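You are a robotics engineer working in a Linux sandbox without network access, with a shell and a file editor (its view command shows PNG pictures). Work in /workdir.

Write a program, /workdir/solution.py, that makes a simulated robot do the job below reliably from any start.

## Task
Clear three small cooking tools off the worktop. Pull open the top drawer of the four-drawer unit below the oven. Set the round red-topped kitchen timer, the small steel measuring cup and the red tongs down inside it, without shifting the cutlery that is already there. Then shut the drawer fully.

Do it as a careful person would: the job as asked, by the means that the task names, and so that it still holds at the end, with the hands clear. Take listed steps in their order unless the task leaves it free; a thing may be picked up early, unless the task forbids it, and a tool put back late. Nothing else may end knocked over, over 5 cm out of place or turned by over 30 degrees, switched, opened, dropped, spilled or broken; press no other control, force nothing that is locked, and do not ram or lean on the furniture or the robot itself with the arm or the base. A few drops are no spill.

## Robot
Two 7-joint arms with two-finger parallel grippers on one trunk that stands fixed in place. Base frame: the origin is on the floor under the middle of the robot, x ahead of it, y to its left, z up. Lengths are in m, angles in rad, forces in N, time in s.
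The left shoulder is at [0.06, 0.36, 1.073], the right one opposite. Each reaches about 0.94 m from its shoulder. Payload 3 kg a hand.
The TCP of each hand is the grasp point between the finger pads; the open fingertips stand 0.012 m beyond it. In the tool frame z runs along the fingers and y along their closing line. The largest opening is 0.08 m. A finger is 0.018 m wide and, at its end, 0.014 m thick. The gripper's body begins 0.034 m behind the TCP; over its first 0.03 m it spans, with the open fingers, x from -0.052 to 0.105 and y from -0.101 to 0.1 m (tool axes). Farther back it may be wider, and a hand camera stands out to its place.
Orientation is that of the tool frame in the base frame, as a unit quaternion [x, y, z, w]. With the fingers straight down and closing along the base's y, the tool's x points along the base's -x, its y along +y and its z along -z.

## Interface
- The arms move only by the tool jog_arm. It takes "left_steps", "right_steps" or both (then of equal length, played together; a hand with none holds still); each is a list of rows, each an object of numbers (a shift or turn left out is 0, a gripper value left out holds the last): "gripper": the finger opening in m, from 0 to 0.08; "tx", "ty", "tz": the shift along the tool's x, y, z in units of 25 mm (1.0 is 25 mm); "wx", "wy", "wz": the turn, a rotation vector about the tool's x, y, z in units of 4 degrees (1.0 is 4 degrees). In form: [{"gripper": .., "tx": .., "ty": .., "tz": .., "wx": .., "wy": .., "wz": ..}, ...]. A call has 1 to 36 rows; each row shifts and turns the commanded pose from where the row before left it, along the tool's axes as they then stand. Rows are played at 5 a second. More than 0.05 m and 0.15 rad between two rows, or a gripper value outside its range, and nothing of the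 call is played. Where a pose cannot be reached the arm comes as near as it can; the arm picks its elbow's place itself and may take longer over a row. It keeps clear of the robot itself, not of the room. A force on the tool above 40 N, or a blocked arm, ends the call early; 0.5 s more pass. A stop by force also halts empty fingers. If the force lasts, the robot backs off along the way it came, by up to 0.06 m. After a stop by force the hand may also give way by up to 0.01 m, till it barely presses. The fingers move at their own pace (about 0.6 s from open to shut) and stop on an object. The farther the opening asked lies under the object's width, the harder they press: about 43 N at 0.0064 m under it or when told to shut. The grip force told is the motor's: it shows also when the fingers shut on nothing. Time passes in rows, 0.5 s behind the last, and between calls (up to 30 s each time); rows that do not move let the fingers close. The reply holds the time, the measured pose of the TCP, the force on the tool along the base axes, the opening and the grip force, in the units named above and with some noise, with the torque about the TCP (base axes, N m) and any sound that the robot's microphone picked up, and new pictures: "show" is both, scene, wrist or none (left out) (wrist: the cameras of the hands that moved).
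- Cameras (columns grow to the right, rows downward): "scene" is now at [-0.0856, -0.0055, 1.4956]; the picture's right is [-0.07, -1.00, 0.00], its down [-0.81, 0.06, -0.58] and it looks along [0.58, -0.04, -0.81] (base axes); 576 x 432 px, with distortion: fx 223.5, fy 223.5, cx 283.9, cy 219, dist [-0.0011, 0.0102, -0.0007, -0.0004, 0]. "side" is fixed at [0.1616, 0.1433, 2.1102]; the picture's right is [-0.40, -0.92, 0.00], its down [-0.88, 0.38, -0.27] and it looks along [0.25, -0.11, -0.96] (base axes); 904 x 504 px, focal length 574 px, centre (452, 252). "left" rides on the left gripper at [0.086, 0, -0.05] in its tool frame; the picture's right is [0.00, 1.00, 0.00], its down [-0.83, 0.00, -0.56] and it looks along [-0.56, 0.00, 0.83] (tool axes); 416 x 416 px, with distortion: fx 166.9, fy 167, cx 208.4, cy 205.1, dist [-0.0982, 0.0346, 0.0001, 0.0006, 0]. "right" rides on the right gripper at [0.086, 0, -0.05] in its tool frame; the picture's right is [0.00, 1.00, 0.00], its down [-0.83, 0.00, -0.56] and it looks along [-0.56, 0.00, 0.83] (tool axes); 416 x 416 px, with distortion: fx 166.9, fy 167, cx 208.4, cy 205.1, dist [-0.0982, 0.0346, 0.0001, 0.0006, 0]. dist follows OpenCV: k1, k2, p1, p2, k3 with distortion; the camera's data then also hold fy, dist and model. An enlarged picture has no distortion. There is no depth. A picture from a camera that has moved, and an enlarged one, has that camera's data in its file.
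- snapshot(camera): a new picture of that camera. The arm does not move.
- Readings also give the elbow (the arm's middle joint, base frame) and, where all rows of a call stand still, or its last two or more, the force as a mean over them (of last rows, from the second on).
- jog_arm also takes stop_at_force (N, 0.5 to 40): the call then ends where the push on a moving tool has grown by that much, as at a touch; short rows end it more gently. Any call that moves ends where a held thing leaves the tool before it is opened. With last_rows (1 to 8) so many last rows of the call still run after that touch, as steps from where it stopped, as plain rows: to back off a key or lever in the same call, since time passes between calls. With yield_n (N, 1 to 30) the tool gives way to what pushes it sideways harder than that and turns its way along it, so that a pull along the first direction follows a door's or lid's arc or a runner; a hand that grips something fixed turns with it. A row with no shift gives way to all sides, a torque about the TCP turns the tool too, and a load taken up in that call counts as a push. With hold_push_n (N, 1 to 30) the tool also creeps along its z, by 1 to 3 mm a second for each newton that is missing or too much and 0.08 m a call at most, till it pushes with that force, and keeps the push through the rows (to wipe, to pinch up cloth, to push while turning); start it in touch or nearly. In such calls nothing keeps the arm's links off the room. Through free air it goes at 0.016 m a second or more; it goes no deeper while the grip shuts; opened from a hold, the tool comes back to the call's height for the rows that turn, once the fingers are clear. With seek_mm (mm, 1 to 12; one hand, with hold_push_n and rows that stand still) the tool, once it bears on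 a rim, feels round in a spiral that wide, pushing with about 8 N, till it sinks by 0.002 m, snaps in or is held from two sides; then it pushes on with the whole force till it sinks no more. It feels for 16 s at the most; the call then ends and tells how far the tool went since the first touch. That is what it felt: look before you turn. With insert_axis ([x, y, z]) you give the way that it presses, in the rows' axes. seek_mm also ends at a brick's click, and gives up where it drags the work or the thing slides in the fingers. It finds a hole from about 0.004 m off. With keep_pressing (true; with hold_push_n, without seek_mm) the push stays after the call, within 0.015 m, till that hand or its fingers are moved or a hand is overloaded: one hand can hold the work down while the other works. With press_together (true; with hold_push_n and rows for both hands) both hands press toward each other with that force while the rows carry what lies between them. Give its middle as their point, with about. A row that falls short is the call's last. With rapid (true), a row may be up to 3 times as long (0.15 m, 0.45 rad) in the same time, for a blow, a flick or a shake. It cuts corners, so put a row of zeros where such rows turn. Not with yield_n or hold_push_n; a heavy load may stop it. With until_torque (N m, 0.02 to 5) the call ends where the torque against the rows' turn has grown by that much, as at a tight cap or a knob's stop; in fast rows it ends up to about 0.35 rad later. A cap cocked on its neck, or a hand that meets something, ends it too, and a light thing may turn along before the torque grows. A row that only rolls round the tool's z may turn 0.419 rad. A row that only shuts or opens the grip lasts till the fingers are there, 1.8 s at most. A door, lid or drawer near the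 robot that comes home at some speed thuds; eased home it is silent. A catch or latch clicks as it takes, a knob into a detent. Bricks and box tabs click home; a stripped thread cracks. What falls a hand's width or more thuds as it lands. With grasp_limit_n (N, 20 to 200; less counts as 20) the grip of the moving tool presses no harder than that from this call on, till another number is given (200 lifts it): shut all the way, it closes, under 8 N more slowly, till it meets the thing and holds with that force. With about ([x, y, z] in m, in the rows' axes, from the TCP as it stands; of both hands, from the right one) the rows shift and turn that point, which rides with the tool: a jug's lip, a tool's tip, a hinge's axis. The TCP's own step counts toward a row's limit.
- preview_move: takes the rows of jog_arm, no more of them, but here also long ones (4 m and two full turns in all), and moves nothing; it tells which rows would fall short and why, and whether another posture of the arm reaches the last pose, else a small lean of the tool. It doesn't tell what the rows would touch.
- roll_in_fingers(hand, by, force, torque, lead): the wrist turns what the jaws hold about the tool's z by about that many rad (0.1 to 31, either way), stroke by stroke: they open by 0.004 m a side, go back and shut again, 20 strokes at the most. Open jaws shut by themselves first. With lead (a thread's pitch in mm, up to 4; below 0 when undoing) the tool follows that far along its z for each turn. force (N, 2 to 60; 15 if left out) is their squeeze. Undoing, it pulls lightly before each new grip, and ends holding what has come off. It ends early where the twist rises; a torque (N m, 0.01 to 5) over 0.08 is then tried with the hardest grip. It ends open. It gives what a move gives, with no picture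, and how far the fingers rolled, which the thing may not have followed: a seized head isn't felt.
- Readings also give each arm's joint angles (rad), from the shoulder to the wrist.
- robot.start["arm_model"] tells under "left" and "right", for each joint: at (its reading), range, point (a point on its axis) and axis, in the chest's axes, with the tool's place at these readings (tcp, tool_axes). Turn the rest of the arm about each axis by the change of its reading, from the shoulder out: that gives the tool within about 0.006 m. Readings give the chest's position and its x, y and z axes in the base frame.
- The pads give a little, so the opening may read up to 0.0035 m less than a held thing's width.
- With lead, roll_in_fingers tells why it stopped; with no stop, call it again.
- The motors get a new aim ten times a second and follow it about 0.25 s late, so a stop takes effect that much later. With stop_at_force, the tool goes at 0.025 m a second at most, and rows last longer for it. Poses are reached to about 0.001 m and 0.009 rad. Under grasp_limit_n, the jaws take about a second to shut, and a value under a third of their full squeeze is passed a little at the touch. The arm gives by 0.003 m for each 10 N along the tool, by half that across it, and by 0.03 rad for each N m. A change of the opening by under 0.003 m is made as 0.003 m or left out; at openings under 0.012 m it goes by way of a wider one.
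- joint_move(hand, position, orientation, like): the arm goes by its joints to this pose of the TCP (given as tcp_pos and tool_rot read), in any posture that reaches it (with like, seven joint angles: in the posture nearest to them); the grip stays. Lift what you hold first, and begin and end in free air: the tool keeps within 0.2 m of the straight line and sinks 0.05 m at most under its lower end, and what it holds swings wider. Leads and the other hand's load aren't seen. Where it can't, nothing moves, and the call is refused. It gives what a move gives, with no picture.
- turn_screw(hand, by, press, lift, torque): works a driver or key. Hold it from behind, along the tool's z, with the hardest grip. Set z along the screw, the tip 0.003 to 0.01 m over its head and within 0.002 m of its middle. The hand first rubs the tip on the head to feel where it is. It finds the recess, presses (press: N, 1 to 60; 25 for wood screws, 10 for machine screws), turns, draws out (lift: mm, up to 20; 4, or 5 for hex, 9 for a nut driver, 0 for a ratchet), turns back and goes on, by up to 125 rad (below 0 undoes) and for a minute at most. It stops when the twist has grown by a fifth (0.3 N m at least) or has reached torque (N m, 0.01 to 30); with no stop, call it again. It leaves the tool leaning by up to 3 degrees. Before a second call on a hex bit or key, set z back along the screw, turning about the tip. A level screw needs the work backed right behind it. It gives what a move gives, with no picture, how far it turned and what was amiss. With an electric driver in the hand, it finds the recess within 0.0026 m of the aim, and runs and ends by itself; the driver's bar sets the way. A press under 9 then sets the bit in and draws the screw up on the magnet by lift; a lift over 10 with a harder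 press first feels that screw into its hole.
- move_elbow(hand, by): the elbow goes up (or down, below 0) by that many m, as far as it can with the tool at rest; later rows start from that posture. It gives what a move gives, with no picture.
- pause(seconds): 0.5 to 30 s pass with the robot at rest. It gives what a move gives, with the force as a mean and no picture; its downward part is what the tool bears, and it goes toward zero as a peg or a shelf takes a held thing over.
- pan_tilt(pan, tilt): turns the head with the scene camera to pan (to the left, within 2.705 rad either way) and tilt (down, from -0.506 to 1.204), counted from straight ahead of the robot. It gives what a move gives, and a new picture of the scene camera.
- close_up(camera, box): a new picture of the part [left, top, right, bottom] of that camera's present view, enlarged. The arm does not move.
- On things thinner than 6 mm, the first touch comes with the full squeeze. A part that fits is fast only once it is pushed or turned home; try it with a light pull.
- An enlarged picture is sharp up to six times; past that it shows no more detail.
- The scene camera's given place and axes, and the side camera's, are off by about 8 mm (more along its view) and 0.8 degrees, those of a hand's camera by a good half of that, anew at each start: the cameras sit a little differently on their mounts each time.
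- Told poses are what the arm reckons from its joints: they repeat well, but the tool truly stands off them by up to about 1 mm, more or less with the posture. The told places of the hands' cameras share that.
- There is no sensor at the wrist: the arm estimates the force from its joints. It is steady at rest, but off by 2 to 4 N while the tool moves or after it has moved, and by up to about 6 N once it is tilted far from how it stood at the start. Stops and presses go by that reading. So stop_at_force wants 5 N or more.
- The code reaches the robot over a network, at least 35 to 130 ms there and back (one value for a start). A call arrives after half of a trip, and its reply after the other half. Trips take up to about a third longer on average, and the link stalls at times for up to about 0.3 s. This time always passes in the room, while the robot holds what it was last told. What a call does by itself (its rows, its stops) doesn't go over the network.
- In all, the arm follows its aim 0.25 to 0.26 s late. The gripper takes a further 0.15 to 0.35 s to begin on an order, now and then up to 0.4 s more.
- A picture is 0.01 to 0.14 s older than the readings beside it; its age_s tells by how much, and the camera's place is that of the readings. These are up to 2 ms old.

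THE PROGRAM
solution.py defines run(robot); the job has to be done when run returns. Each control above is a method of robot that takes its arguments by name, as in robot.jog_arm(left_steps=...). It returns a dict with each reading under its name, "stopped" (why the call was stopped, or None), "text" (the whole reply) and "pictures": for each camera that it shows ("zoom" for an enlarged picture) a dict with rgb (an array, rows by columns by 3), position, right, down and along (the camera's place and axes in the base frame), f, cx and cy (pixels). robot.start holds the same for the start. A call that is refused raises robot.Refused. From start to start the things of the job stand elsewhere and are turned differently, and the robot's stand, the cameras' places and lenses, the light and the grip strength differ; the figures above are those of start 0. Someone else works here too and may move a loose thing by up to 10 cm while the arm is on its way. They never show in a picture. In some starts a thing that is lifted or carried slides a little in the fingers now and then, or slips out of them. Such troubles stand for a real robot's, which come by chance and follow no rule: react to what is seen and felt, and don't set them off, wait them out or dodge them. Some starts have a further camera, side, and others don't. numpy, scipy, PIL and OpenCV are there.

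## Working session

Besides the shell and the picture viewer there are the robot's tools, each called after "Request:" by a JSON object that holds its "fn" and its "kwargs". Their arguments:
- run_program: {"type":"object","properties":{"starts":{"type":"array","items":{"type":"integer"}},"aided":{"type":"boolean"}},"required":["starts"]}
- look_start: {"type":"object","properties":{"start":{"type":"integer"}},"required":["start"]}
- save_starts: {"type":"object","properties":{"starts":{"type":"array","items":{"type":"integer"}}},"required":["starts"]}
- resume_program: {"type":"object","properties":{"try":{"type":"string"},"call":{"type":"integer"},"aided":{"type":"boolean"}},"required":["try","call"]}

Start 0 reads:
time_s: 0.0
left_tcp_pos: [0.6552, 0.1441, 1.1549]
left_tool_rot: [0.0, 1.0, 0.0, 0.0]
left_force: [0.0, 0.0, 0.0]
left_ft_torque: [0.0, 0.0, 0.0]
left_gripper_width: 0.08
left_gripper_force: 0.0
left_joint angles: [0.26, 0.23, 0.101, 1.552, -0.023, 1.36, 0.363]
left_elbow: [0.2051, 0.3129, 1.3619]
right_tcp_pos: [0.459, -0.2485, 1.1576]
right_tool_rot: [0.001, 1.0, 0.0, -0.001]
right_force: [0.0, 0.0, 0.0]
right_ft_torque: [0.0, 0.0, 0.0]
right_gripper_width: 0.08
right_gripper_force: 0.0
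right_joint angles: [0.134, -0.459, 0.117, 2.309, 0.054, 1.29, 0.225]
right_elbow: [-0.007, -0.359, 1.3931]
chest position: [0.0001, 0.0, 1.0728]
chest axes: [[1.0, -0.0002, 0.0], [0.0002, 1.0, 0.0], [0.0, 0.0, 1.0]]
head pan, tilt: [-0.07, 0.953]
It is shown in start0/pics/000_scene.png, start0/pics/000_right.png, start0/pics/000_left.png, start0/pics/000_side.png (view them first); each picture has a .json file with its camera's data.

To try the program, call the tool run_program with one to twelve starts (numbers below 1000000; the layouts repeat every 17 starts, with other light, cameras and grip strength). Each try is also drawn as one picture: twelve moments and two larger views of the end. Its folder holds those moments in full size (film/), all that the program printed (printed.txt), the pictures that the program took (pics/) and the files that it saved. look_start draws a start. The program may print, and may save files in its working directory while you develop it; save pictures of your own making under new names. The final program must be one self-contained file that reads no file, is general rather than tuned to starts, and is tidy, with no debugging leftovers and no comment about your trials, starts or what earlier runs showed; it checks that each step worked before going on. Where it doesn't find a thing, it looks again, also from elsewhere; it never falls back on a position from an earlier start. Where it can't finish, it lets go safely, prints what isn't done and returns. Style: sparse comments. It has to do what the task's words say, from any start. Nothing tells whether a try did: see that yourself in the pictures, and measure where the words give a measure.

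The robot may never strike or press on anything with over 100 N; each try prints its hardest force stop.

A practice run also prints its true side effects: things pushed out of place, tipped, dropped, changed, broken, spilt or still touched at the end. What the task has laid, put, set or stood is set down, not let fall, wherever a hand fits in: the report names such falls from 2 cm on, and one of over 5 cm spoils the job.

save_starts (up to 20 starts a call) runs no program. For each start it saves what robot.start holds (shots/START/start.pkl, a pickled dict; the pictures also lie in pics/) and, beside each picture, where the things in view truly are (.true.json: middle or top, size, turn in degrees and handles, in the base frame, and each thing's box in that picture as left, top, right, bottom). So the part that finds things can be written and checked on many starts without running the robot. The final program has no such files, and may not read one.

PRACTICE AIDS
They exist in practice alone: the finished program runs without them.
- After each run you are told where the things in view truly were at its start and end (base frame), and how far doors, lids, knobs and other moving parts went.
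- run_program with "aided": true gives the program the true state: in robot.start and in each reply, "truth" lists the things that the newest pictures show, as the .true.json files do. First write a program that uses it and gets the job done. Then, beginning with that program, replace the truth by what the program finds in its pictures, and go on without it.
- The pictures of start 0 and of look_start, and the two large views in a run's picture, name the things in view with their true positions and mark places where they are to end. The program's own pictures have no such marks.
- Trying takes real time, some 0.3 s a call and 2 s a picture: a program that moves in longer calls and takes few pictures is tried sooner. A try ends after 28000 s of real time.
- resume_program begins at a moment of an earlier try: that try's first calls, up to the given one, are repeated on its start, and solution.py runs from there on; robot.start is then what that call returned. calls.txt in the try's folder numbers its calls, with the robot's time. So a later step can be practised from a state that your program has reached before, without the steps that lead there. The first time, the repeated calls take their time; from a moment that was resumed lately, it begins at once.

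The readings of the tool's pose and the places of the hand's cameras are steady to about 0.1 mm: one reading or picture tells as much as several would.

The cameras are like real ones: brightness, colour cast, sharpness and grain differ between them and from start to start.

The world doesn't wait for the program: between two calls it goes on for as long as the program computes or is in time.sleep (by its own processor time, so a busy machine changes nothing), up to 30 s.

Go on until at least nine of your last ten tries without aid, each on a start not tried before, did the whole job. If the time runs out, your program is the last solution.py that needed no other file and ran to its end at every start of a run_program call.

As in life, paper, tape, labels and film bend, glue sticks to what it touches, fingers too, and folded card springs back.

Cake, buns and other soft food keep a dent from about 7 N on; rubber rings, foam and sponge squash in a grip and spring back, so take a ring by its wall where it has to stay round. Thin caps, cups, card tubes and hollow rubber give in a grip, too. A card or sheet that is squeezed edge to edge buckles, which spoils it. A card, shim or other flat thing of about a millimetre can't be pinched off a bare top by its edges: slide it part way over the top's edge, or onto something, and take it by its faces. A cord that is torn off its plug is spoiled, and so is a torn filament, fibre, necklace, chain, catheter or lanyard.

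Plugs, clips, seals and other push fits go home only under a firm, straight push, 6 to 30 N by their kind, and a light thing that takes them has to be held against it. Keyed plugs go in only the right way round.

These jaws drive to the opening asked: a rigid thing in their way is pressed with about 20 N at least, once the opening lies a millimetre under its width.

```bash
cd /workdir; ls -laR . | head -50; cat start0/pics/*.json | head -150; nproc; free -g; python3 -c "import numpy, scipy, cv2, PIL; print(numpy.__version__, scipy.__version__, cv2.__version__, PIL.__version__)"; python3 --version; pip list 2>/dev/null | head -80
```

```text
.:
total 16
drwxr-xr-x  4 agent agent 4096 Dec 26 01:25 .
drwxr-xr-x 22 root  root  4096 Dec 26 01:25 ..
drwxr-xr-x  2 agent agent 4096 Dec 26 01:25 pics
drwxr-xr-x  3 agent agent 4096 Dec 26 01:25 start0

./pics:
total 8
drwxr-xr-x 2 agent agent 4096 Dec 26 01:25 .
drwxr-xr-x 4 agent agent 4096 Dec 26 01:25 ..

./start0:
total 12
drwxr-xr-x 3 agent agent 4096 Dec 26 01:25 .
drwxr-xr-x 4 agent agent 4096 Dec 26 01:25 ..
drwxr-xr-x 2 agent agent 4096 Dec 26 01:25 pics

./start0/pics:
total 1308
drwxr-xr-x 2 agent agent   4096 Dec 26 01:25 .
drwxr-xr-x 3 agent agent   4096 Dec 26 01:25 ..
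-rw-r--r-- 1 agent agent    271 Jan  1  1970 000_left.json
-rw-r--r-- 1 agent agent 203585 Jan  1  1970 000_left.png
-rw-r--r-- 1 agent agent    274 Jan  1  1970 000_right.json
-rw-r--r-- 1 agent agent 221798 Jan  1  1970 000_right.png
-rw-r--r-- 1 agent agent    280 Jan  1  1970 000_scene.json
-rw-r--r-- 1 agent agent 339549 Jan  1  1970 000_scene.png
-rw-r--r-- 1 agent agent    199 Jan  1  1970 000_side.json
-rw-r--r-- 1 agent agent 541449 Jan  1  1970 000_side.png
{"position": [0.5687, 0.1441, 1.2053], "right": [-0.0001, 1.0, 0.0002], "down": [0.8268, -0.0, 0.5625], "along": [0.5625, 0.0002, -0.8268], "f": 166.9, "cx": 208.4, "cy": 205.1, "fy": 167.0, "dist": [-0.0982, 0.0346, 0.0001, 0.0006, 0], "model": "radial", "age_s": 0.018}{"position": [0.3732, -0.247, 1.2069], "right": [0.0014, 1.0, 0.0006], "down": [0.8276, -0.0015, 0.5613], "along": [0.5613, -0.0002, -0.8276], "f": 166.9, "cx": 208.4, "cy": 205.1, "fy": 167.0, "dist": [-0.0982, 0.0346, 0.0001, 0.0006, 0], "model": "radial", "age_s": 0.031}{"position": [-0.0856, -0.0055, 1.4956], "right": [-0.0708, -0.9975, 0.0], "down": [-0.8128, 0.0577, -0.5796], "along": [0.5782, -0.041, -0.8149], "f": 223.5, "cx": 283.9, "cy": 219.0, "fy": 223.5, "dist": [-0.0011, 0.0102, -0.0007, -0.0004, 0], "model": "radial", "age_s": 0.026}{"position": [0.1616, 0.1433, 2.1102], "right": [-0.3986, -0.9171, 0.0], "down": [-0.8819, 0.3833, -0.2745], "along": [0.2518, -0.1094, -0.9616], "f": 573.8, "cx": 452.0, "cy": 252.0, "age_s": 0.085}2
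               total        used        free      shared  buff/cache   available
Mem:               3           0           3           0           0           3
Swap:              0           0           0
2.3.5 1.16.1 4.12.0 12.3.0
Python 3.13.15
```

View /workdir/start0/pics/000_scene.png

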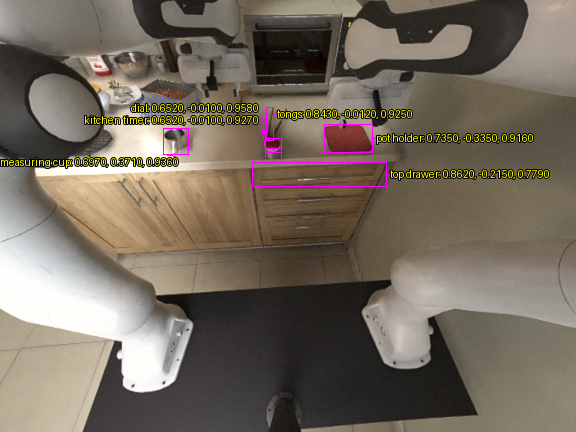

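View /workdir/start0/pics/000_side.png

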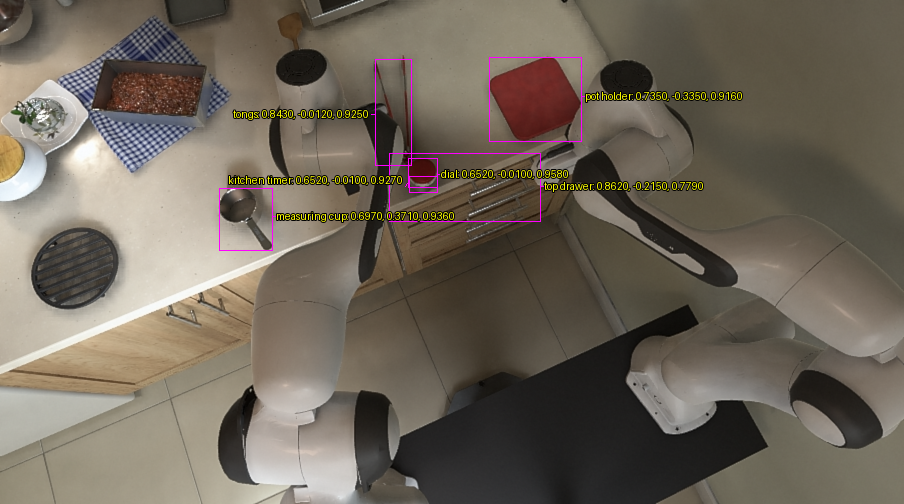

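View /workdir/start0/pics/000_left.png

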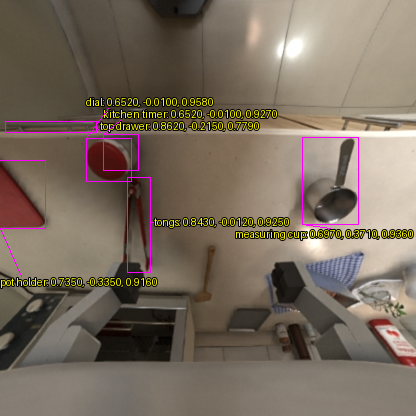

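View /workdir/start0/pics/000_right.png

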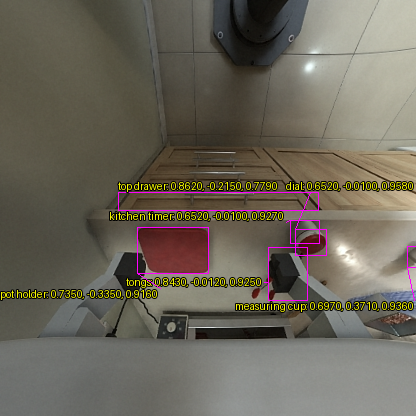

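Request:
{"fn": "save_starts", "kwargs": {"starts": [0,1,2,3,4,5,6,7,8,9,10,11,12,13,14,15,16]}}

```text
shots/0: start.pkl, pics/000_scene.true.json, pics/000_right.true.json, pics/000_left.true.json, pics/000_side.true.json
shots/1: start.pkl, pics/000_scene.true.json, pics/000_right.true.json, pics/000_left.true.json, pics/000_side.true.json
shots/2: start.pkl, pics/000_scene.true.json, pics/000_right.true.json, pics/000_left.true.json, pics/000_side.true.json
shots/3: start.pkl, pics/000_scene.true.json, pics/000_right.true.json, pics/000_left.true.json, pics/000_side.true.json
shots/4: start.pkl, pics/000_scene.true.json, pics/000_right.true.json, pics/000_left.true.json, pics/000_side.true.json
shots/5: start.pkl, pics/000_scene.true.json, pics/000_right.true.json, pics/000_left.true.json, pics/000_side.true.json
shots/6: start.pkl, pics/000_scene.true.json, pics/000_right.true.json, pics/000_left.true.json, pics/000_side.true.json
shots/7: start.pkl, pics/000_scene.true.json, pics/000_right.true.json, pics/000_left.true.json, pics/000_side.true.json
shots/8: start.pkl, pics/000_scene.true.json, pics/000_right.true.json, pics/000_left.true.json, pics/000_side.true.json
shots/9: start.pkl, pics/000_scene.true.json, pics/000_right.true.json, pics/000_left.true.json, pics/000_side.true.json
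shots/10: start.pkl, pics/000_scene.true.json, pics/000_right.true.json, pics/000_left.true.json, pics/000_side.true.json
shots/11: start.pkl, pics/000_scene.true.json, pics/000_right.true.json, pics/000_left.true.json, pics/000_side.true.json
shots/12: start.pkl, pics/000_scene.true.json, pics/000_right.true.json, pics/000_left.true.json, pics/000_side.true.json
shots/13: start.pkl, pics/000_scene.true.json, pics/000_right.true.json, pics/000_left.true.json, pics/000_side.true.json
shots/14: start.pkl, pics/000_scene.true.json, pics/000_right.true.json, pics/000_left.true.json, pics/000_side.true.json
shots/15: start.pkl, pics/000_scene.true.json, pics/000_right.true.json, pics/000_left.true.json, pics/000_side.true.json
shots/16: start.pkl, pics/000_scene.true.json, pics/000_right.true.json, pics/000_left.true.json, pics/000_side.true.json
```

```bash
cd /workdir; ls -R shots/0; cat shots/0/pics/000_scene.true.json; echo; python3 -c "
import pickle, numpy as np
s=pickle.load(open('shots/0/start.pkl','rb'))
for k,v in s.items():
    if k=='pictures':
        for c,p in v.items():
            print(c,{kk:(vv.shape if kk=='rgb' else vv) for kk,vv in p.items()})
    else: print(k,':',v)
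"
```

```text
shots/0:
pics
start.pkl

shots/0/pics:
000_left.json
000_left.png
000_left.true.json
000_right.json
000_right.png
000_right.true.json
000_scene.json
000_scene.png
000_scene.true.json
000_side.json
000_side.png
000_side.true.json
{"time_s": 0.0, "things": [{"name": "top drawer", "centre": [0.862, -0.215, 0.779], "handles": [[0.617, -0.215, 0.797]], "moves": "slides", "axis": [-1.0, 0.0, 0.0], "now": 0.0, "shut_open": [0.0, 0.475], "box": [252, 162, 386, 186]}, {"name": "kitchen timer", "centre": [0.652, -0.01, 0.927], "size": [0.062, 0.062, 0.034], "yaw": 155.0, "tilt": 0, "foot_top_z": [0.91, 0.944], "box": [265, 148, 281, 159]}, {"name": "measuring cup", "centre": [0.697, 0.371, 0.936], "size": [0.165, 0.078, 0.052], "yaw": -166.0, "tilt": 0, "foot_top_z": [0.91, 0.962], "handles": [[0.65, 0.36, 0.96]], "box": [163, 128, 188, 154]}, {"name": "tongs", "centre": [0.843, -0.012, 0.925], "size": [0.269, 0.045, 0.03], "yaw": -14.0, "tilt": 0, "foot_top_z": [0.91, 0.94], "handles": [[0.808, -0.018, 0.925]], "box": [266, 107, 273, 140]}, {"name": "dial", "centre": [0.652, -0.01, 0.958], "moves": "turns", "axis": [0.0, 0.0, -1.0], "pivot": [0.652, -0.01, 0.949], "now": 0.0, "shut_open": [0.0, 355.0], "box": [265, 138, 281, 152]}, {"name": "pot holder", "centre": [0.735, -0.335, 0.916], "corners": [[0.817, -0.418, 0.918], [0.817, -0.253, 0.919], [0.652, -0.253, 0.914], [0.652, -0.418, 0.918]], "top_z": 0.922, "box": [324, 124, 372, 152]}]}
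stopped : None
text : time_s: 0.0
left_tcp_pos: [0.6552, 0.1441, 1.1549]
left_tool_rot: [0.0, 1.0, 0.0, 0.0]
left_force: [0.0, 0.0, 0.0]
left_ft_torque: [0.0, 0.0, 0.0]
left_gripper_width: 0.08
left_gripper_force: 0.0
left_joint angles: [0.26, 0.23, 0.101, 1.552, -0.023, 1.36, 0.363]
left_elbow: [0.2051, 0.3129, 1.3619]
right_tcp_pos: [0.459, -0.2485, 1.1576]
right_tool_rot: [0.001, 1.0, 0.0, -0.001]
right_force: [0.0, 0.0, 0.0]
right_ft_torque: [0.0, 0.0, 0.0]
right_gripper_width: 0.08
right_gripper_force: 0.0
right_joint angles: [0.134, -0.459, 0.117, 2.309, 0.054, 1.29, 0.225]
right_elbow: [-0.007, -0.359, 1.3931]
chest position: [0.0001, 0.0, 1.0728]
chest axes: [[1.0, -0.0002, 0.0], [0.0002, 1.0, 0.0], [0.0, 0.0, 1.0]]
head pan, tilt: [-0.07, 0.953]
time_s : 0.0
left_tcp_pos : [0.6552, 0.1441, 1.1549]
left_tool_rot : [0.0, 1.0, 0.0, 0.0]
left_force : [0.0, 0.0, 0.0]
left_ft_torque : [0.0, 0.0, 0.0]
left_gripper_width : 0.08
left_gripper_force : 0.0
left_joint angles : [0.26, 0.23, 0.101, 1.552, -0.023, 1.36, 0.363]
left_elbow : [0.2051, 0.3129, 1.3619]
right_tcp_pos : [0.459, -0.2485, 1.1576]
right_tool_rot : [0.001, 1.0, 0.0, -0.001]
right_force : [0.0, 0.0, 0.0]
right_ft_torque : [0.0, 0.0, 0.0]
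right_gripper_width : 0.08
right_gripper_force : 0.0
right_joint angles : [0.134, -0.459, 0.117, 2.309, 0.054, 1.29, 0.225]
right_elbow : [-0.007, -0.359, 1.3931]
chest position : [0.0001, 0.0, 1.0728]
chest axes : [[1.0, -0.0002, 0.0], [0.0002, 1.0, 0.0], [0.0, 0.0, 1.0]]
head pan, tilt : [-0.07, 0.953]
scene {'position': array([-0.0856, -0.0055,  1.4956]), 'right': array([-0.0708, -0.9975,  0.    ]), 'down': array([-0.8128,  0.0577, -0.5796]), 'along': array([ 0.5782, -0.041 , -0.8149]), 'f': 223.5, 'cx': 283.9, 'cy': 219.0, 'fy': 223.5, 'dist': array([-0.0011,  0.0102, -0.0007, -0.0004,  0.    ]), 'model': 'radial', 'age_s': 0.026, 'rgb': (432, 576, 3)}
right {'position': array([ 0.3732, -0.247 ,  1.2069]), 'right': array([1.4e-03, 1.0e+00, 6.0e-04]), 'down': array([ 0.8276, -0.0015,  0.5613]), 'along': array([ 5.613e-01, -2.000e-04, -8.276e-01]), 'f': 166.9, 'cx': 208.4, 'cy': 205.1, 'fy': 167.0, 'dist': array([-0.0982,  0.0346,  0.0001,  0.0006,  0.    ]), 'model': 'radial', 'age_s': 0.031, 'rgb': (416, 416, 3)}
left {'position': array([0.5687, 0.1441, 1.2053]), 'right': array([-1.e-04,  1.e+00,  2.e-04]), 'down': array([ 0.8268, -0.    ,  0.5625]), 'along': array([ 5.625e-01,  2.000e-04, -8.268e-01]), 'f': 166.9, 'cx': 208.4, 'cy': 205.1, 'fy': 167.0, 'dist': array([-0.0982,  0.0346,  0.0001,  0.0006,  0.    ]), 'model': 'radial', 'age_s': 0.018, 'rgb': (416, 416, 3)}
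side {'position': array([0.1616, 0.1433, 2.1102]), 'right': array([-0.3986, -0.9171,  0.    ]), 'down': array([-0.8819,  0.3833, -0.2745]), 'along': array([ 0.2518, -0.1094, -0.9616]), 'f': 573.8, 'cx': 452.0, 'cy': 252.0, 'age_s': 0.085, 'rgb': (504, 904, 3)}
arm_model : {'left': {'at': [0.25953, 0.23108, 0.10036, 1.55212, -0.02356, 1.35979, 0.36233], 'range': [[-2.86234, 2.86234], [-1.72788, 1.72788], [-2.86234, 2.86234], [0.10472, 3.03687], [-2.86234, 2.86234], [-0.57596, 3.12414], [-3.64774, 2.07694]], 'point': [[0.06, 0.36, 0.0], [0.06, 0.36, 0.0], [0.13, 0.3414, 0.3076], [0.2051, 0.3129, 0.2888], [0.573, 0.1755, 0.2889], [0.573, 0.1755, 0.2889], [0.6553, 0.1443, 0.1819]], 'axis': [[0.0, 0.0, -1.0], [0.2567, 0.9665, 0.0], [-0.2214, 0.0588, -0.9734], [0.3497, 0.9366, -0.023], [-0.9143, 0.3465, 0.2097], [0.3544, 0.9351, 0.0], [0.0003, -0.0001, 1.0]], 'slides': [False, False, False, False, False, False, False], 'tcp': [0.6553, 0.1444, 0.0819], 'tool_axes': [[-1.0, 0.0, 0.0003], [0.0, 1.0, 0.0001], [-0.0003, 0.0001, -1.0]]}, 'right': {'at': [0.13387, -0.45955, 0.11729, 2.30994, 0.0548, 1.29032, 0.22515], 'range': [[-2.86234, 2.86234], [-1.72788, 1.72788], [-2.86234, 2.86234], [0.10472, 3.03687], [-2.86234, 2.86234], [-0.57596, 3.12414], [-3.64774, 2.07694]], 'point': [[0.06, -0.36, 0.0], [0.06, -0.36, 0.0], [-0.0789, -0.3787, 0.2832], [-0.0074, -0.3593, 0.3196], [0.3736, -0.268, 0.2919], [0.3736, -0.268, 0.2919], [0.4592, -0.2484, 0.1847]], 'axis': [[0.0, 0.0, 1.0], [-0.1334, 0.9911, 0.0], [-0.4396, -0.0592, 0.8962], [-0.2364, 0.9703, -0.0519], [0.9365, 0.2133, -0.2782], [-0.2219, 0.9751, 0.0007], [-0.0015, 0.0003, -1.0]], 'slides': [False, False, False, False, False, False, False], 'tcp': [0.4591, -0.2484, 0.0847], 'tool_axes': [[-1.0, 0.0014, 0.0015], [0.0014, 1.0, 0.0003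], [-0.0015, 0.0003, -1.0]]}}
```

```bash
cd /workdir; mkdir -p dev; cat > dev/truths.py <<'E'
import json,glob,pickle,sys
for s in (sys.argv[1:] or range(17)):
    T={}
    for f in glob.glob(f'shots/{s}/pics/*.true.json'):
        for t in json.load(open(f))['things']:
            t.pop('box',None); T[t['name']]=t
    st=pickle.load(open(f'shots/{s}/start.pkl','rb'))
    print('==',s,list(st['pictures']),st['left_tcp_pos'],st['right_tcp_pos'],st['head pan, tilt'],st['chest position'])
    for n in sorted(T):
        t=T[n]
        if n=='dial': continue
        print('   ',n,{k:v for k,v in t.items() if k not in('name','moves','now','corners')})
E
python3 dev/truths.py
```

```text
== 0 ['scene', 'right', 'left', 'side'] [0.6552, 0.1441, 1.1549] [0.459, -0.2485, 1.1576] [-0.07, 0.953] [0.0001, 0.0, 1.0728]
    kitchen timer {'centre': [0.652, -0.01, 0.927], 'size': [0.062, 0.062, 0.034], 'yaw': 155.0, 'tilt': 0, 'foot_top_z': [0.91, 0.944]}
    measuring cup {'centre': [0.697, 0.371, 0.936], 'size': [0.165, 0.078, 0.052], 'yaw': -166.0, 'tilt': 0, 'foot_top_z': [0.91, 0.962], 'handles': [[0.65, 0.36, 0.96]]}
    pot holder {'centre': [0.735, -0.335, 0.916], 'top_z': 0.922}
    tongs {'centre': [0.843, -0.012, 0.925], 'size': [0.269, 0.045, 0.03], 'yaw': -14.0, 'tilt': 0, 'foot_top_z': [0.91, 0.94], 'handles': [[0.808, -0.018, 0.925]]}
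    top drawer {'centre': [0.862, -0.215, 0.779], 'handles': [[0.617, -0.215, 0.797]], 'axis': [-1.0, 0.0, 0.0], 'shut_open': [0.0, 0.475]}
== 1 ['scene', 'right', 'left', 'side'] [0.5074, 0.2879, 1.1551] [0.5114, -0.2439, 1.2305] [0.202, 0.789] [-0.0001, 0.0, 1.073]
    kitchen timer {'centre': [0.555, 0.383, 0.927], 'size': [0.062, 0.062, 0.034], 'yaw': 74.0, 'tilt': 0, 'foot_top_z': [0.91, 0.944]}
    measuring cup {'centre': [0.459, 0.585, 0.936], 'size': [0.165, 0.078, 0.052], 'yaw': 83.0, 'tilt': 0, 'foot_top_z': [0.91, 0.962], 'handles': [[0.465, 0.634, 0.96]]}
    tongs {'centre': [0.768, 0.179, 0.925], 'size': [0.269, 0.045, 0.03], 'yaw': -115.0, 'tilt': 0, 'foot_top_z': [0.91, 0.94], 'handles': [[0.769, 0.214, 0.925]]}
    top drawer {'centre': [1.044, 0.104, 0.779], 'handles': [[0.871, -0.069, 0.797]], 'axis': [-0.71, -0.71, 0.0], 'shut_open': [0.0, 0.475]}
== 2 ['scene', 'right', 'left', 'side'] [0.6101, 0.2249, 1.157] [0.4879, -0.2707, 1.2397] [0.033, 0.576] [0.0001, -0.0001, 1.0731]
    kitchen timer {'centre': [0.585, 0.404, 0.927], 'size': [0.062, 0.062, 0.034], 'yaw': 96.0, 'tilt': 0, 'foot_top_z': [0.91, 0.944]}
    measuring cup {'centre': [0.577, 0.191, 0.936], 'size': [0.165, 0.078, 0.052], 'yaw': -157.0, 'tilt': 0, 'foot_top_z': [0.91, 0.962], 'handles': [[0.532, 0.172, 0.96]]}
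    tongs {'centre': [0.701, 0.107, 0.925], 'size': [0.269, 0.045, 0.03], 'yaw': -148.0, 'tilt': 0, 'foot_top_z': [0.91, 0.94], 'handles': [[0.721, 0.136, 0.925]]}
    top drawer {'centre': [0.973, 0.033, 0.779], 'handles': [[0.8, -0.14, 0.797]], 'axis': [-0.71, -0.71, 0.0], 'shut_open': [0.0, 0.475]}
    wooden spatula {'centre': [0.849, 0.41, 0.916], 'size': [0.297, 0.057, 0.011], 'yaw': 39.0, 'tilt': 0, 'foot_top_z': [0.91, 0.921], 'handles': [[0.801, 0.371, 0.916]]}
== 3 ['scene', 'right', 'left', 'side'] [0.4886, 0.1684, 1.1981] [0.4656, -0.224, 1.2004] [-0.005, 0.852] [0.0, -0.0001, 1.0731]
    kitchen timer {'centre': [0.821, 0.142, 0.927], 'size': [0.062, 0.062, 0.034], 'yaw': 93.0, 'tilt': 0, 'foot_top_z': [0.91, 0.944]}
    measuring cup {'centre': [0.784, 0.281, 0.936], 'size': [0.165, 0.078, 0.052], 'yaw': -147.0, 'tilt': 0, 'foot_top_z': [0.91, 0.962], 'handles': [[0.743, 0.254, 0.96]]}
    pot holder {'centre': [0.735, -0.335, 0.916], 'top_z': 0.922}
    tongs {'centre': [0.804, -0.01, 0.925], 'size': [0.269, 0.045, 0.03], 'yaw': -9.0, 'tilt': 0, 'foot_top_z': [0.91, 0.94], 'handles': [[0.771, -0.02, 0.925]]}
    top drawer {'centre': [0.862, -0.215, 0.779], 'handles': [[0.617, -0.215, 0.797]], 'axis': [-1.0, 0.0, 0.0], 'shut_open': [0.0, 0.475]}
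== 4 ['scene', 'right', 'left', 'side'] [0.399, 0.4228, 1.1456] [0.3344, -0.0307, 1.1442] [0.412, 0.675] [-0.0001, -0.0001, 1.073]
    kitchen timer {'centre': [0.445, 0.507, 0.927], 'size': [0.062, 0.062, 0.034], 'yaw': 111.0, 'tilt': 0, 'foot_top_z': [0.91, 0.944]}
    measuring cup {'centre': [0.5, 0.703, 0.936], 'size': [0.165, 0.078, 0.052], 'yaw': 166.0, 'tilt': 0, 'foot_top_z': [0.91, 0.962], 'handles': [[0.453, 0.715, 0.96]]}
    tongs {'centre': [0.602, 0.448, 0.925], 'size': [0.269, 0.045, 0.03], 'yaw': 76.0, 'tilt': 0, 'foot_top_z': [0.91, 0.94], 'handles': [[0.608, 0.414, 0.925]]}
    top drawer {'centre': [0.938, 0.281, 0.779], 'handles': [[0.765, 0.108, 0.797]], 'axis': [-0.71, -0.71, 0.0], 'shut_open': [0.0, 0.475]}
== 5 ['scene', 'right', 'left', 'side'] [0.5487, 0.3417, 1.1792] [0.5955, -0.1284, 1.1777] [0.346, 0.73] [0.0, 0.0, 1.073]
    kitchen timer {'centre': [0.662, 0.363, 0.927], 'size': [0.062, 0.062, 0.034], 'yaw': 15.0, 'tilt': 0, 'foot_top_z': [0.91, 0.944]}
    measuring cup {'centre': [0.502, 0.626, 0.936], 'size': [0.165, 0.078, 0.052], 'yaw': -93.0, 'tilt': 0, 'foot_top_z': [0.91, 0.962], 'handles': [[0.5, 0.578, 0.96]]}
    tongs {'centre': [0.735, 0.46, 0.925], 'size': [0.269, 0.045, 0.03], 'yaw': -45.0, 'tilt': 0, 'foot_top_z': [0.91, 0.94], 'handles': [[0.702, 0.472, 0.925]]}
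    top drawer {'centre': [0.973, 0.246, 0.779], 'handles': [[0.8, 0.072, 0.797]], 'axis': [-0.71, -0.71, 0.0], 'shut_open': [0.0, 0.475]}
== 6 ['scene', 'right', 'left', 'side'] [0.2999, 0.4164, 1.1929] [0.54, 0.0084, 1.1607] [0.63, 0.864] [0.0001, -0.0, 1.073]
    kitchen timer {'centre': [0.465, 0.474, 0.927], 'size': [0.062, 0.062, 0.034], 'yaw': -48.0, 'tilt': 0, 'foot_top_z': [0.91, 0.944]}
    measuring cup {'centre': [0.247, 0.688, 0.936], 'size': [0.165, 0.078, 0.052], 'yaw': -13.0, 'tilt': 0, 'foot_top_z': [0.91, 0.962], 'handles': [[0.294, 0.678, 0.96]]}
    pot holder {'centre': [0.757, 0.142, 0.916], 'top_z': 0.922}
    tongs {'centre': [0.523, 0.53, 0.925], 'size': [0.269, 0.045, 0.03], 'yaw': -45.0, 'tilt': 0, 'foot_top_z': [0.91, 0.94], 'handles': [[0.49, 0.542, 0.925]]}
    top drawer {'centre': [0.761, 0.316, 0.779], 'handles': [[0.588, 0.143, 0.797]], 'axis': [-0.71, -0.71, 0.0], 'shut_open': [0.0, 0.475]}
== 7 ['scene', 'right', 'left', 'side'] [0.459, 0.2555, 1.1726] [0.5152, -0.1195, 1.217] [0.347, 0.661] [0.0, 0.0, 1.0729]
    kitchen timer {'centre': [0.644, 0.351, 0.927], 'size': [0.062, 0.062, 0.034], 'yaw': -105.0, 'tilt': 0, 'foot_top_z': [0.91, 0.944]}
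    measuring cup {'centre': [0.414, 0.538, 0.936], 'size': [0.165, 0.078, 0.052], 'yaw': 45.0, 'tilt': 0, 'foot_top_z': [0.91, 0.962], 'handles': [[0.448, 0.573, 0.96]]}
    tongs {'centre': [0.753, 0.274, 0.925], 'size': [0.269, 0.045, 0.03], 'yaw': 29.0, 'tilt': 0, 'foot_top_z': [0.91, 0.94], 'handles': [[0.732, 0.246, 0.925]]}
    top drawer {'centre': [0.973, 0.174, 0.779], 'handles': [[0.8, 0.001, 0.797]], 'axis': [-0.71, -0.71, 0.0], 'shut_open': [0.0, 0.475]}
== 8 ['scene', 'right', 'left', 'side'] [0.4397, 0.5275, 1.2132] [0.6175, -0.0038, 1.1418] [0.391, 0.667] [0.0001, 0.0, 1.0729]
    kitchen timer {'centre': [0.742, 0.49, 0.927], 'size': [0.062, 0.062, 0.034], 'yaw': -38.0, 'tilt': 0, 'foot_top_z': [0.91, 0.944]}
    measuring cup {'centre': [0.372, 0.761, 0.936], 'size': [0.165, 0.078, 0.052], 'yaw': -146.0, 'tilt': 0, 'foot_top_z': [0.91, 0.962], 'handles': [[0.331, 0.733, 0.96]]}
    pot holder {'centre': [0.898, 0.141, 0.916], 'top_z': 0.922}
    tongs {'centre': [0.533, 0.6, 0.925], 'size': [0.269, 0.045, 0.03], 'yaw': 51.0, 'tilt': 0, 'foot_top_z': [0.91, 0.94], 'handles': [[0.525, 0.566, 0.925]]}
    top drawer {'centre': [0.903, 0.316, 0.779], 'handles': [[0.73, 0.143, 0.797]], 'axis': [-0.71, -0.71, 0.0], 'shut_open': [0.0, 0.475]}
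== 9 ['scene', 'right', 'left', 'side'] [0.6136, 0.237, 1.2179] [0.5554, -0.2155, 1.2019] [0.007, 0.66] [0.0, -0.0002, 1.0731]
    kitchen timer {'centre': [0.725, 0.187, 0.927], 'size': [0.062, 0.062, 0.034], 'yaw': 82.0, 'tilt': 0, 'foot_top_z': [0.91, 0.944]}
    measuring cup {'centre': [0.564, 0.332, 0.936], 'size': [0.165, 0.078, 0.052], 'yaw': -70.0, 'tilt': 0, 'foot_top_z': [0.91, 0.962], 'handles': [[0.581, 0.286, 0.96]]}
    tongs {'centre': [0.826, 0.275, 0.925], 'size': [0.269, 0.045, 0.03], 'yaw': -39.0, 'tilt': 0, 'foot_top_z': [0.91, 0.94], 'handles': [[0.792, 0.284, 0.925]]}
    top drawer {'centre': [1.044, 0.104, 0.779], 'handles': [[0.871, -0.069, 0.797]], 'axis': [-0.71, -0.71, 0.0], 'shut_open': [0.0, 0.475]}
== 10 ['scene', 'right', 'left', 'side'] [0.5185, 0.3207, 1.2126] [0.6221, -0.1501, 1.1614] [0.328, 0.717] [-0.0001, -0.0001, 1.0732]
    kitchen timer {'centre': [0.558, 0.39, 0.927], 'size': [0.062, 0.062, 0.034], 'yaw': 143.0, 'tilt': 0, 'foot_top_z': [0.91, 0.944]}
    measuring cup {'centre': [0.459, 0.514, 0.936], 'size': [0.165, 0.078, 0.052], 'yaw': 123.0, 'tilt': 0, 'foot_top_z': [0.91, 0.962], 'handles': [[0.432, 0.554, 0.96]]}
    oven door {'centre': [0.941, 0.415, 1.099], 'handles': [[0.911, 0.385, 1.207]], 'axis': [0.71, -0.71, 0.0], 'pivot': [0.941, 0.415, 0.95], 'shut_open': [0.0, 88.0]}
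    pot holder {'centre': [0.827, 0.0, 0.916], 'top_z': 0.922}
    tongs {'centre': [0.639, 0.313, 0.925], 'size': [0.269, 0.045, 0.03], 'yaw': 53.0, 'tilt': 0, 'foot_top_z': [0.91, 0.94], 'handles': [[0.631, 0.279, 0.925]]}
    top drawer {'centre': [0.832, 0.175, 0.779], 'handles': [[0.659, 0.002, 0.797]], 'axis': [-0.71, -0.71, 0.0], 'shut_open': [0.0, 0.475]}
    wooden spatula {'centre': [0.707, 0.552, 0.916], 'size': [0.297, 0.057, 0.011], 'yaw': 39.0, 'tilt': 0, 'foot_top_z': [0.91, 0.921], 'handles': [[0.659, 0.513, 0.916]]}
== 11 ['scene', 'right', 'left', 'side'] [0.4682, 0.2274, 1.157] [0.5213, -0.1899, 1.2322] [0.197, 0.663] [-0.0001, 0.0001, 1.0731]
    kitchen timer {'centre': [0.66, 0.295, 0.927], 'size': [0.062, 0.062, 0.034], 'yaw': -97.0, 'tilt': 0, 'foot_top_z': [0.91, 0.944]}
    measuring cup {'centre': [0.542, 0.421, 0.936], 'size': [0.165, 0.078, 0.052], 'yaw': 140.0, 'tilt': 0, 'foot_top_z': [0.91, 0.962], 'handles': [[0.505, 0.453, 0.96]]}
    tongs {'centre': [0.7, 0.41, 0.925], 'size': [0.269, 0.045, 0.03], 'yaw': 133.0, 'tilt': 0, 'foot_top_z': [0.91, 0.94], 'handles': [[0.733, 0.397, 0.925]]}
    top drawer {'centre': [0.938, 0.21, 0.779], 'handles': [[0.765, 0.037, 0.797]], 'axis': [-0.71, -0.71, 0.0], 'shut_open': [0.0, 0.475]}
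== 12 ['scene', 'right', 'left', 'side'] [0.4508, 0.4351, 1.2032] [0.5267, -0.0696, 1.1772] [0.508, 0.696] [-0.0001, 0.0, 1.0728]
    kitchen timer {'centre': [0.536, 0.409, 0.927], 'size': [0.062, 0.062, 0.034], 'yaw': 6.0, 'tilt': 0, 'foot_top_z': [0.91, 0.944]}
    measuring cup {'centre': [0.406, 0.689, 0.936], 'size': [0.165, 0.078, 0.052], 'yaw': -155.0, 'tilt': 0, 'foot_top_z': [0.91, 0.962], 'handles': [[0.362, 0.668, 0.96]]}
    tongs {'centre': [0.745, 0.453, 0.925], 'size': [0.269, 0.045, 0.03], 'yaw': 45.0, 'tilt': 0, 'foot_top_z': [0.91, 0.94], 'handles': [[0.733, 0.42, 0.925]]}
    top drawer {'centre': [0.938, 0.281, 0.779], 'handles': [[0.765, 0.107, 0.797]], 'axis': [-0.71, -0.71, 0.0], 'shut_open': [0.0, 0.475]}
== 13 ['scene', 'right', 'left', 'side'] [0.6695, 0.2025, 1.1909] [0.5641, -0.333, 1.2324] [0.134, 0.763] [0.0, -0.0001, 1.0728]
    kitchen timer {'centre': [0.96, 0.156, 0.927], 'size': [0.062, 0.062, 0.034], 'yaw': -165.0, 'tilt': 0, 'foot_top_z': [0.91, 0.944]}
    measuring cup {'centre': [0.935, 0.431, 0.936], 'size': [0.165, 0.078, 0.052], 'yaw': -82.0, 'tilt': 0, 'foot_top_z': [0.91, 0.962], 'handles': [[0.942, 0.383, 0.96]]}
    tongs {'centre': [0.887, -0.049, 0.925], 'size': [0.269, 0.045, 0.03], 'yaw': 10.0, 'tilt': 0, 'foot_top_z': [0.91, 0.94], 'handles': [[0.858, -0.069, 0.925]]}
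    top drawer {'centre': [1.012, -0.265, 0.779], 'handles': [[0.767, -0.265, 0.797]], 'axis': [-1.0, 0.0, 0.0], 'shut_open': [0.0, 0.475]}
== 14 ['scene', 'right', 'left', 'side'] [0.6392, 0.1257, 1.1553] [0.528, -0.2961, 1.2255] [-0.119, 0.88] [-0.0002, -0.0, 1.073]
    kitchen timer {'centre': [0.814, 0.214, 0.927], 'size': [0.062, 0.062, 0.034], 'yaw': -74.0, 'tilt': 0, 'foot_top_z': [0.91, 0.944]}
    measuring cup {'centre': [0.774, 0.365, 0.936], 'size': [0.165, 0.078, 0.052], 'yaw': 19.0, 'tilt': 0, 'foot_top_z': [0.91, 0.962], 'handles': [[0.82, 0.381, 0.96]]}
    pot holder {'centre': [0.735, -0.335, 0.916], 'top_z': 0.922}
    tongs {'centre': [0.82, 0.003, 0.925], 'size': [0.269, 0.045, 0.03], 'yaw': 171.0, 'tilt': 0, 'foot_top_z': [0.91, 0.94], 'handles': [[0.853, 0.012, 0.925]]}
    top drawer {'centre': [0.862, -0.215, 0.779], 'handles': [[0.617, -0.215, 0.797]], 'axis': [-1.0, 0.0, 0.0], 'shut_open': [0.0, 0.475]}
== 15 ['scene', 'right', 'left', 'side'] [0.5003, 0.2218, 1.2297] [0.5039, -0.2161, 1.2024] [0.257, 0.585] [-0.0001, -0.0001, 1.073]
    kitchen timer {'centre': [0.612, 0.291, 0.927], 'size': [0.062, 0.062, 0.034], 'yaw': 93.0, 'tilt': 0, 'foot_top_z': [0.91, 0.944]}
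    measuring cup {'centre': [0.454, 0.537, 0.936], 'size': [0.165, 0.078, 0.052], 'yaw': 118.0, 'tilt': 0, 'foot_top_z': [0.91, 0.962], 'handles': [[0.431, 0.579, 0.96]]}
    tongs {'centre': [0.736, 0.365, 0.925], 'size': [0.269, 0.045, 0.03], 'yaw': -53.0, 'tilt': 0, 'foot_top_z': [0.91, 0.94], 'handles': [[0.705, 0.382, 0.925]]}
    top drawer {'centre': [1.044, 0.104, 0.779], 'handles': [[0.871, -0.069, 0.797]], 'axis': [-0.71, -0.71, 0.0], 'shut_open': [0.0, 0.475]}
== 16 ['scene', 'right', 'left', 'side'] [0.4841, 0.3339, 1.2454] [0.5819, -0.1083, 1.2362] [0.391, 0.705] [-0.0001, 0.0001, 1.0729]
    kitchen timer {'centre': [0.514, 0.537, 0.927], 'size': [0.062, 0.062, 0.034], 'yaw': -50.0, 'tilt': 0, 'foot_top_z': [0.91, 0.944]}
    measuring cup {'centre': [0.5, 0.684, 0.936], 'size': [0.165, 0.078, 0.052], 'yaw': -41.0, 'tilt': 0, 'foot_top_z': [0.91, 0.962], 'handles': [[0.537, 0.652, 0.96]]}
    tongs {'centre': [0.732, 0.317, 0.925], 'size': [0.269, 0.045, 0.03], 'yaw': 137.0, 'tilt': 0, 'foot_top_z': [0.91, 0.94], 'handles': [[0.765, 0.306, 0.925]]}
    top drawer {'centre': [0.973, 0.246, 0.779], 'handles': [[0.8, 0.072, 0.797]], 'axis': [-0.71, -0.71, 0.0], 'shut_open': [0.0, 0.475]}
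```

```bash
cd /workdir; cat > dev/mont.py <<'E'
import sys,cv2,numpy as np
def mont(files,out,cols,scale=1.0,labels=None):
    ims=[cv2.imread(f) if isinstance(f,str) else f for f in files]
    ims=[cv2.resize(i,None,fx=scale,fy=scale,interpolation=cv2.INTER_AREA if scale<1 else cv2.INTER_CUBIC) for i in ims]
    h=max(i.shape[0] for i in ims); w=max(i.shape[1] for i in ims)
    rows=(len(ims)+cols-1)//cols
    M=np.zeros((rows*h,cols*w,3),np.uint8)
    for k,i in enumerate(ims):
        y,x=k//cols*h,k%cols*w
        M[y:y+i.shape[0],x:x+i.shape[1]]=i
        l=labels[k] if labels else (files[k][-28:] if isinstance(files[k],str) else str(k))
        cv2.putText(M,l,(x+4,y+14),cv2.FONT_HERSHEY_SIMPLEX,0.45,(0,255,255),1)
    cv2.imwrite(out,M)
if __name__=='__main__':
    mont(sys.argv[4:],sys.argv[1],int(sys.argv[2]),float(sys.argv[3]))
E
python3 dev/mont.py dev/m1.png 3 1 shots/{1,2,3,4,5,6,7,8,9}/pics/000_scene.png; python3 dev/mont.py dev/m2.png 3 1 shots/{10,11,12,13,14,15,16,0}/pics/000_scene.png
```

```text
(no output)
```

View /workdir/dev/m1.png

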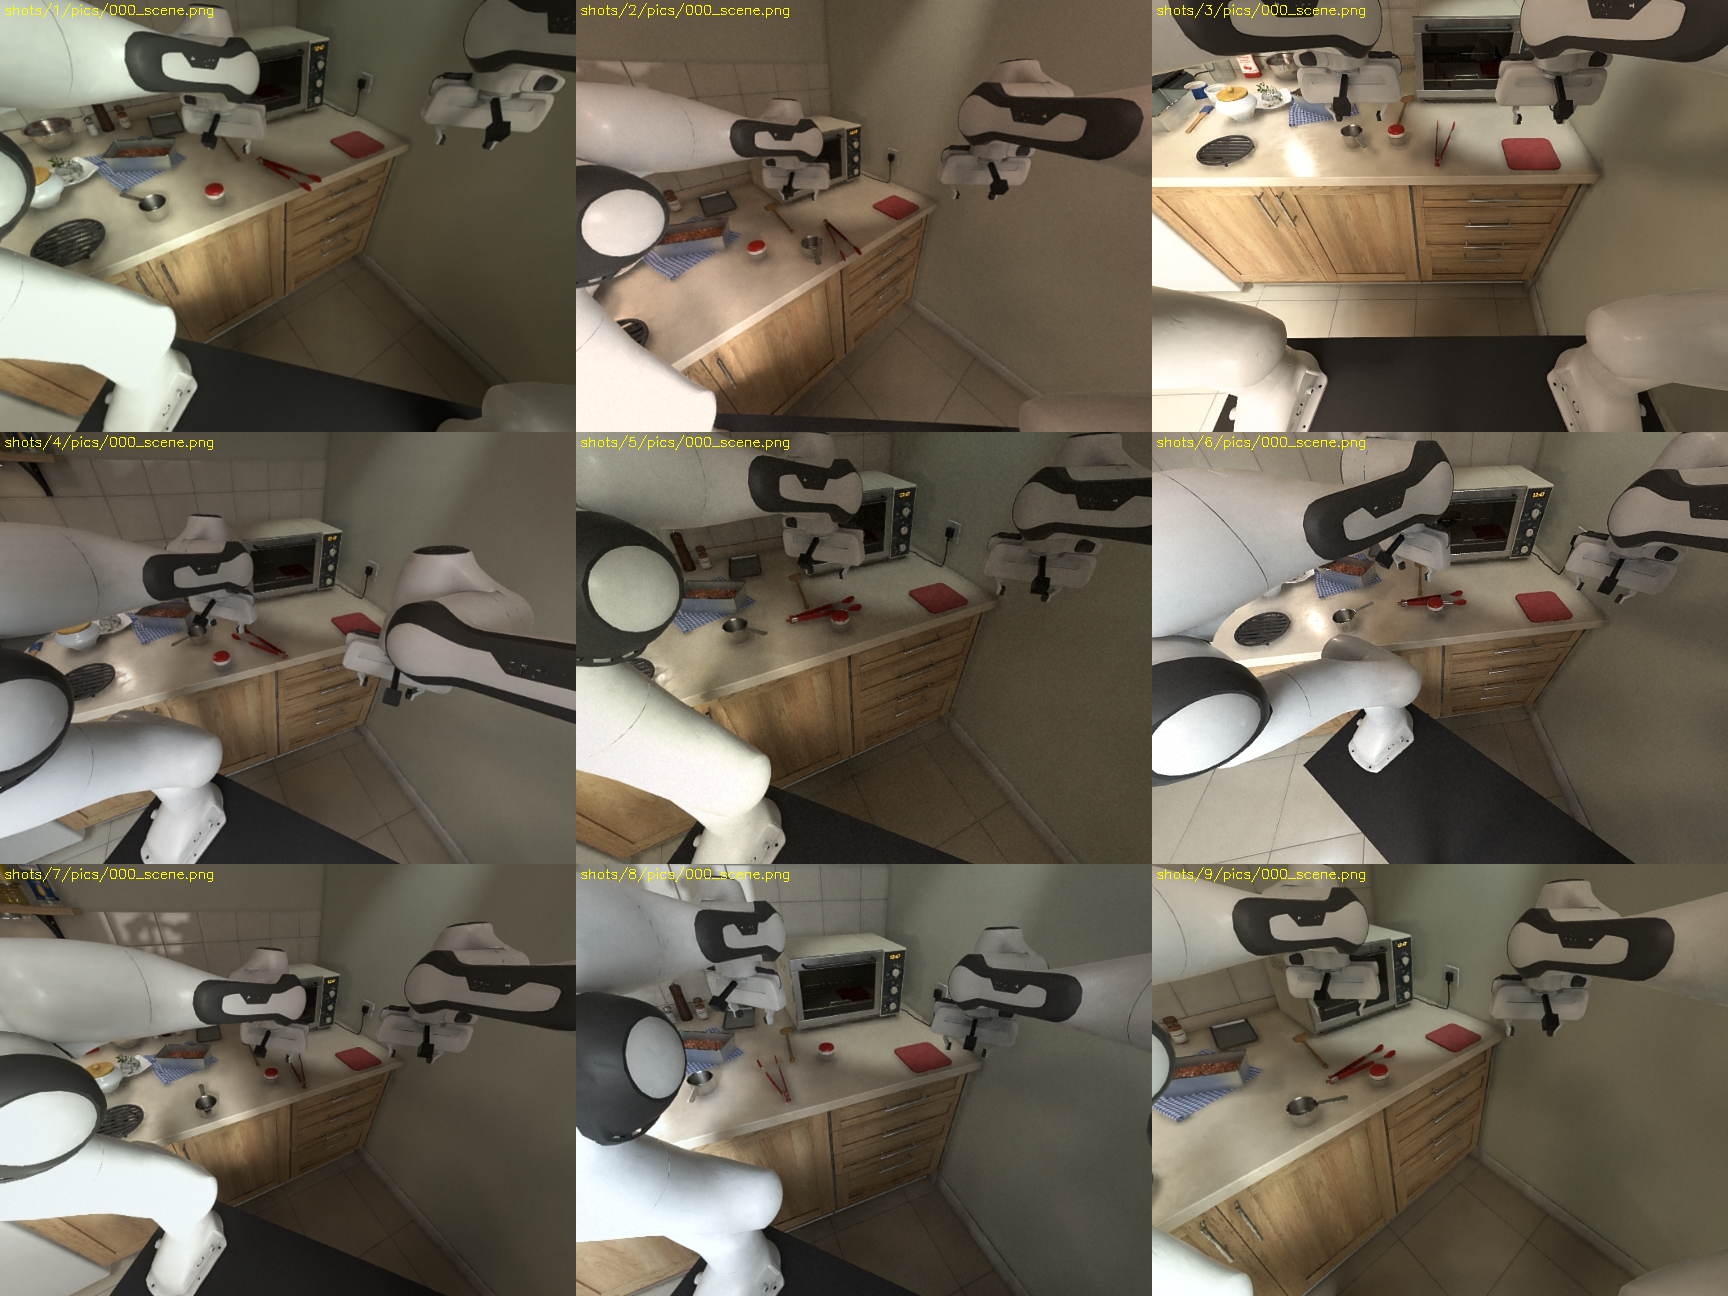

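Request:
{"fn": "save_starts", "kwargs": {"starts": [17,18,19,20,21,22,23,24,25,26,27,28,29,30,31,32,33]}}

```text
shots/17: start.pkl, pics/000_scene.true.json, pics/000_right.true.json, pics/000_left.true.json, pics/000_side.true.json
shots/18: start.pkl, pics/000_scene.true.json, pics/000_right.true.json, pics/000_left.true.json, pics/000_side.true.json
shots/19: start.pkl, pics/000_scene.true.json, pics/000_right.true.json, pics/000_left.true.json, pics/000_side.true.json
shots/20: start.pkl, pics/000_scene.true.json, pics/000_right.true.json, pics/000_left.true.json, pics/000_side.true.json
shots/21: start.pkl, pics/000_scene.true.json, pics/000_right.true.json, pics/000_left.true.json, pics/000_side.true.json
shots/22: start.pkl, pics/000_scene.true.json, pics/000_right.true.json, pics/000_left.true.json, pics/000_side.true.json
shots/23: start.pkl, pics/000_scene.true.json, pics/000_right.true.json, pics/000_left.true.json, pics/000_side.true.json
shots/24: start.pkl, pics/000_scene.true.json, pics/000_right.true.json, pics/000_left.true.json, pics/000_side.true.json
shots/25: start.pkl, pics/000_scene.true.json, pics/000_right.true.json, pics/000_left.true.json, pics/000_side.true.json
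shots/26: start.pkl, pics/000_scene.true.json, pics/000_right.true.json, pics/000_left.true.json, pics/000_side.true.json
shots/27: start.pkl, pics/000_scene.true.json, pics/000_right.true.json, pics/000_left.true.json, pics/000_side.true.json
shots/28: start.pkl, pics/000_scene.true.json, pics/000_right.true.json, pics/000_left.true.json, pics/000_side.true.json
shots/29: start.pkl, pics/000_scene.true.json, pics/000_right.true.json, pics/000_left.true.json, pics/000_side.true.json
shots/30: start.pkl, pics/000_scene.true.json, pics/000_right.true.json, pics/000_left.true.json, pics/000_side.true.json
shots/31: start.pkl, pics/000_scene.true.json, pics/000_right.true.json, pics/000_left.true.json, pics/000_side.true.json
shots/32: start.pkl, pics/000_scene.true.json, pics/000_right.true.json, pics/000_left.true.json, pics/000_side.true.json
shots/33: start.pkl, pics/000_scene.true.json, pics/000_right.true.json, pics/000_left.true.json, pics/000_side.true.json
```

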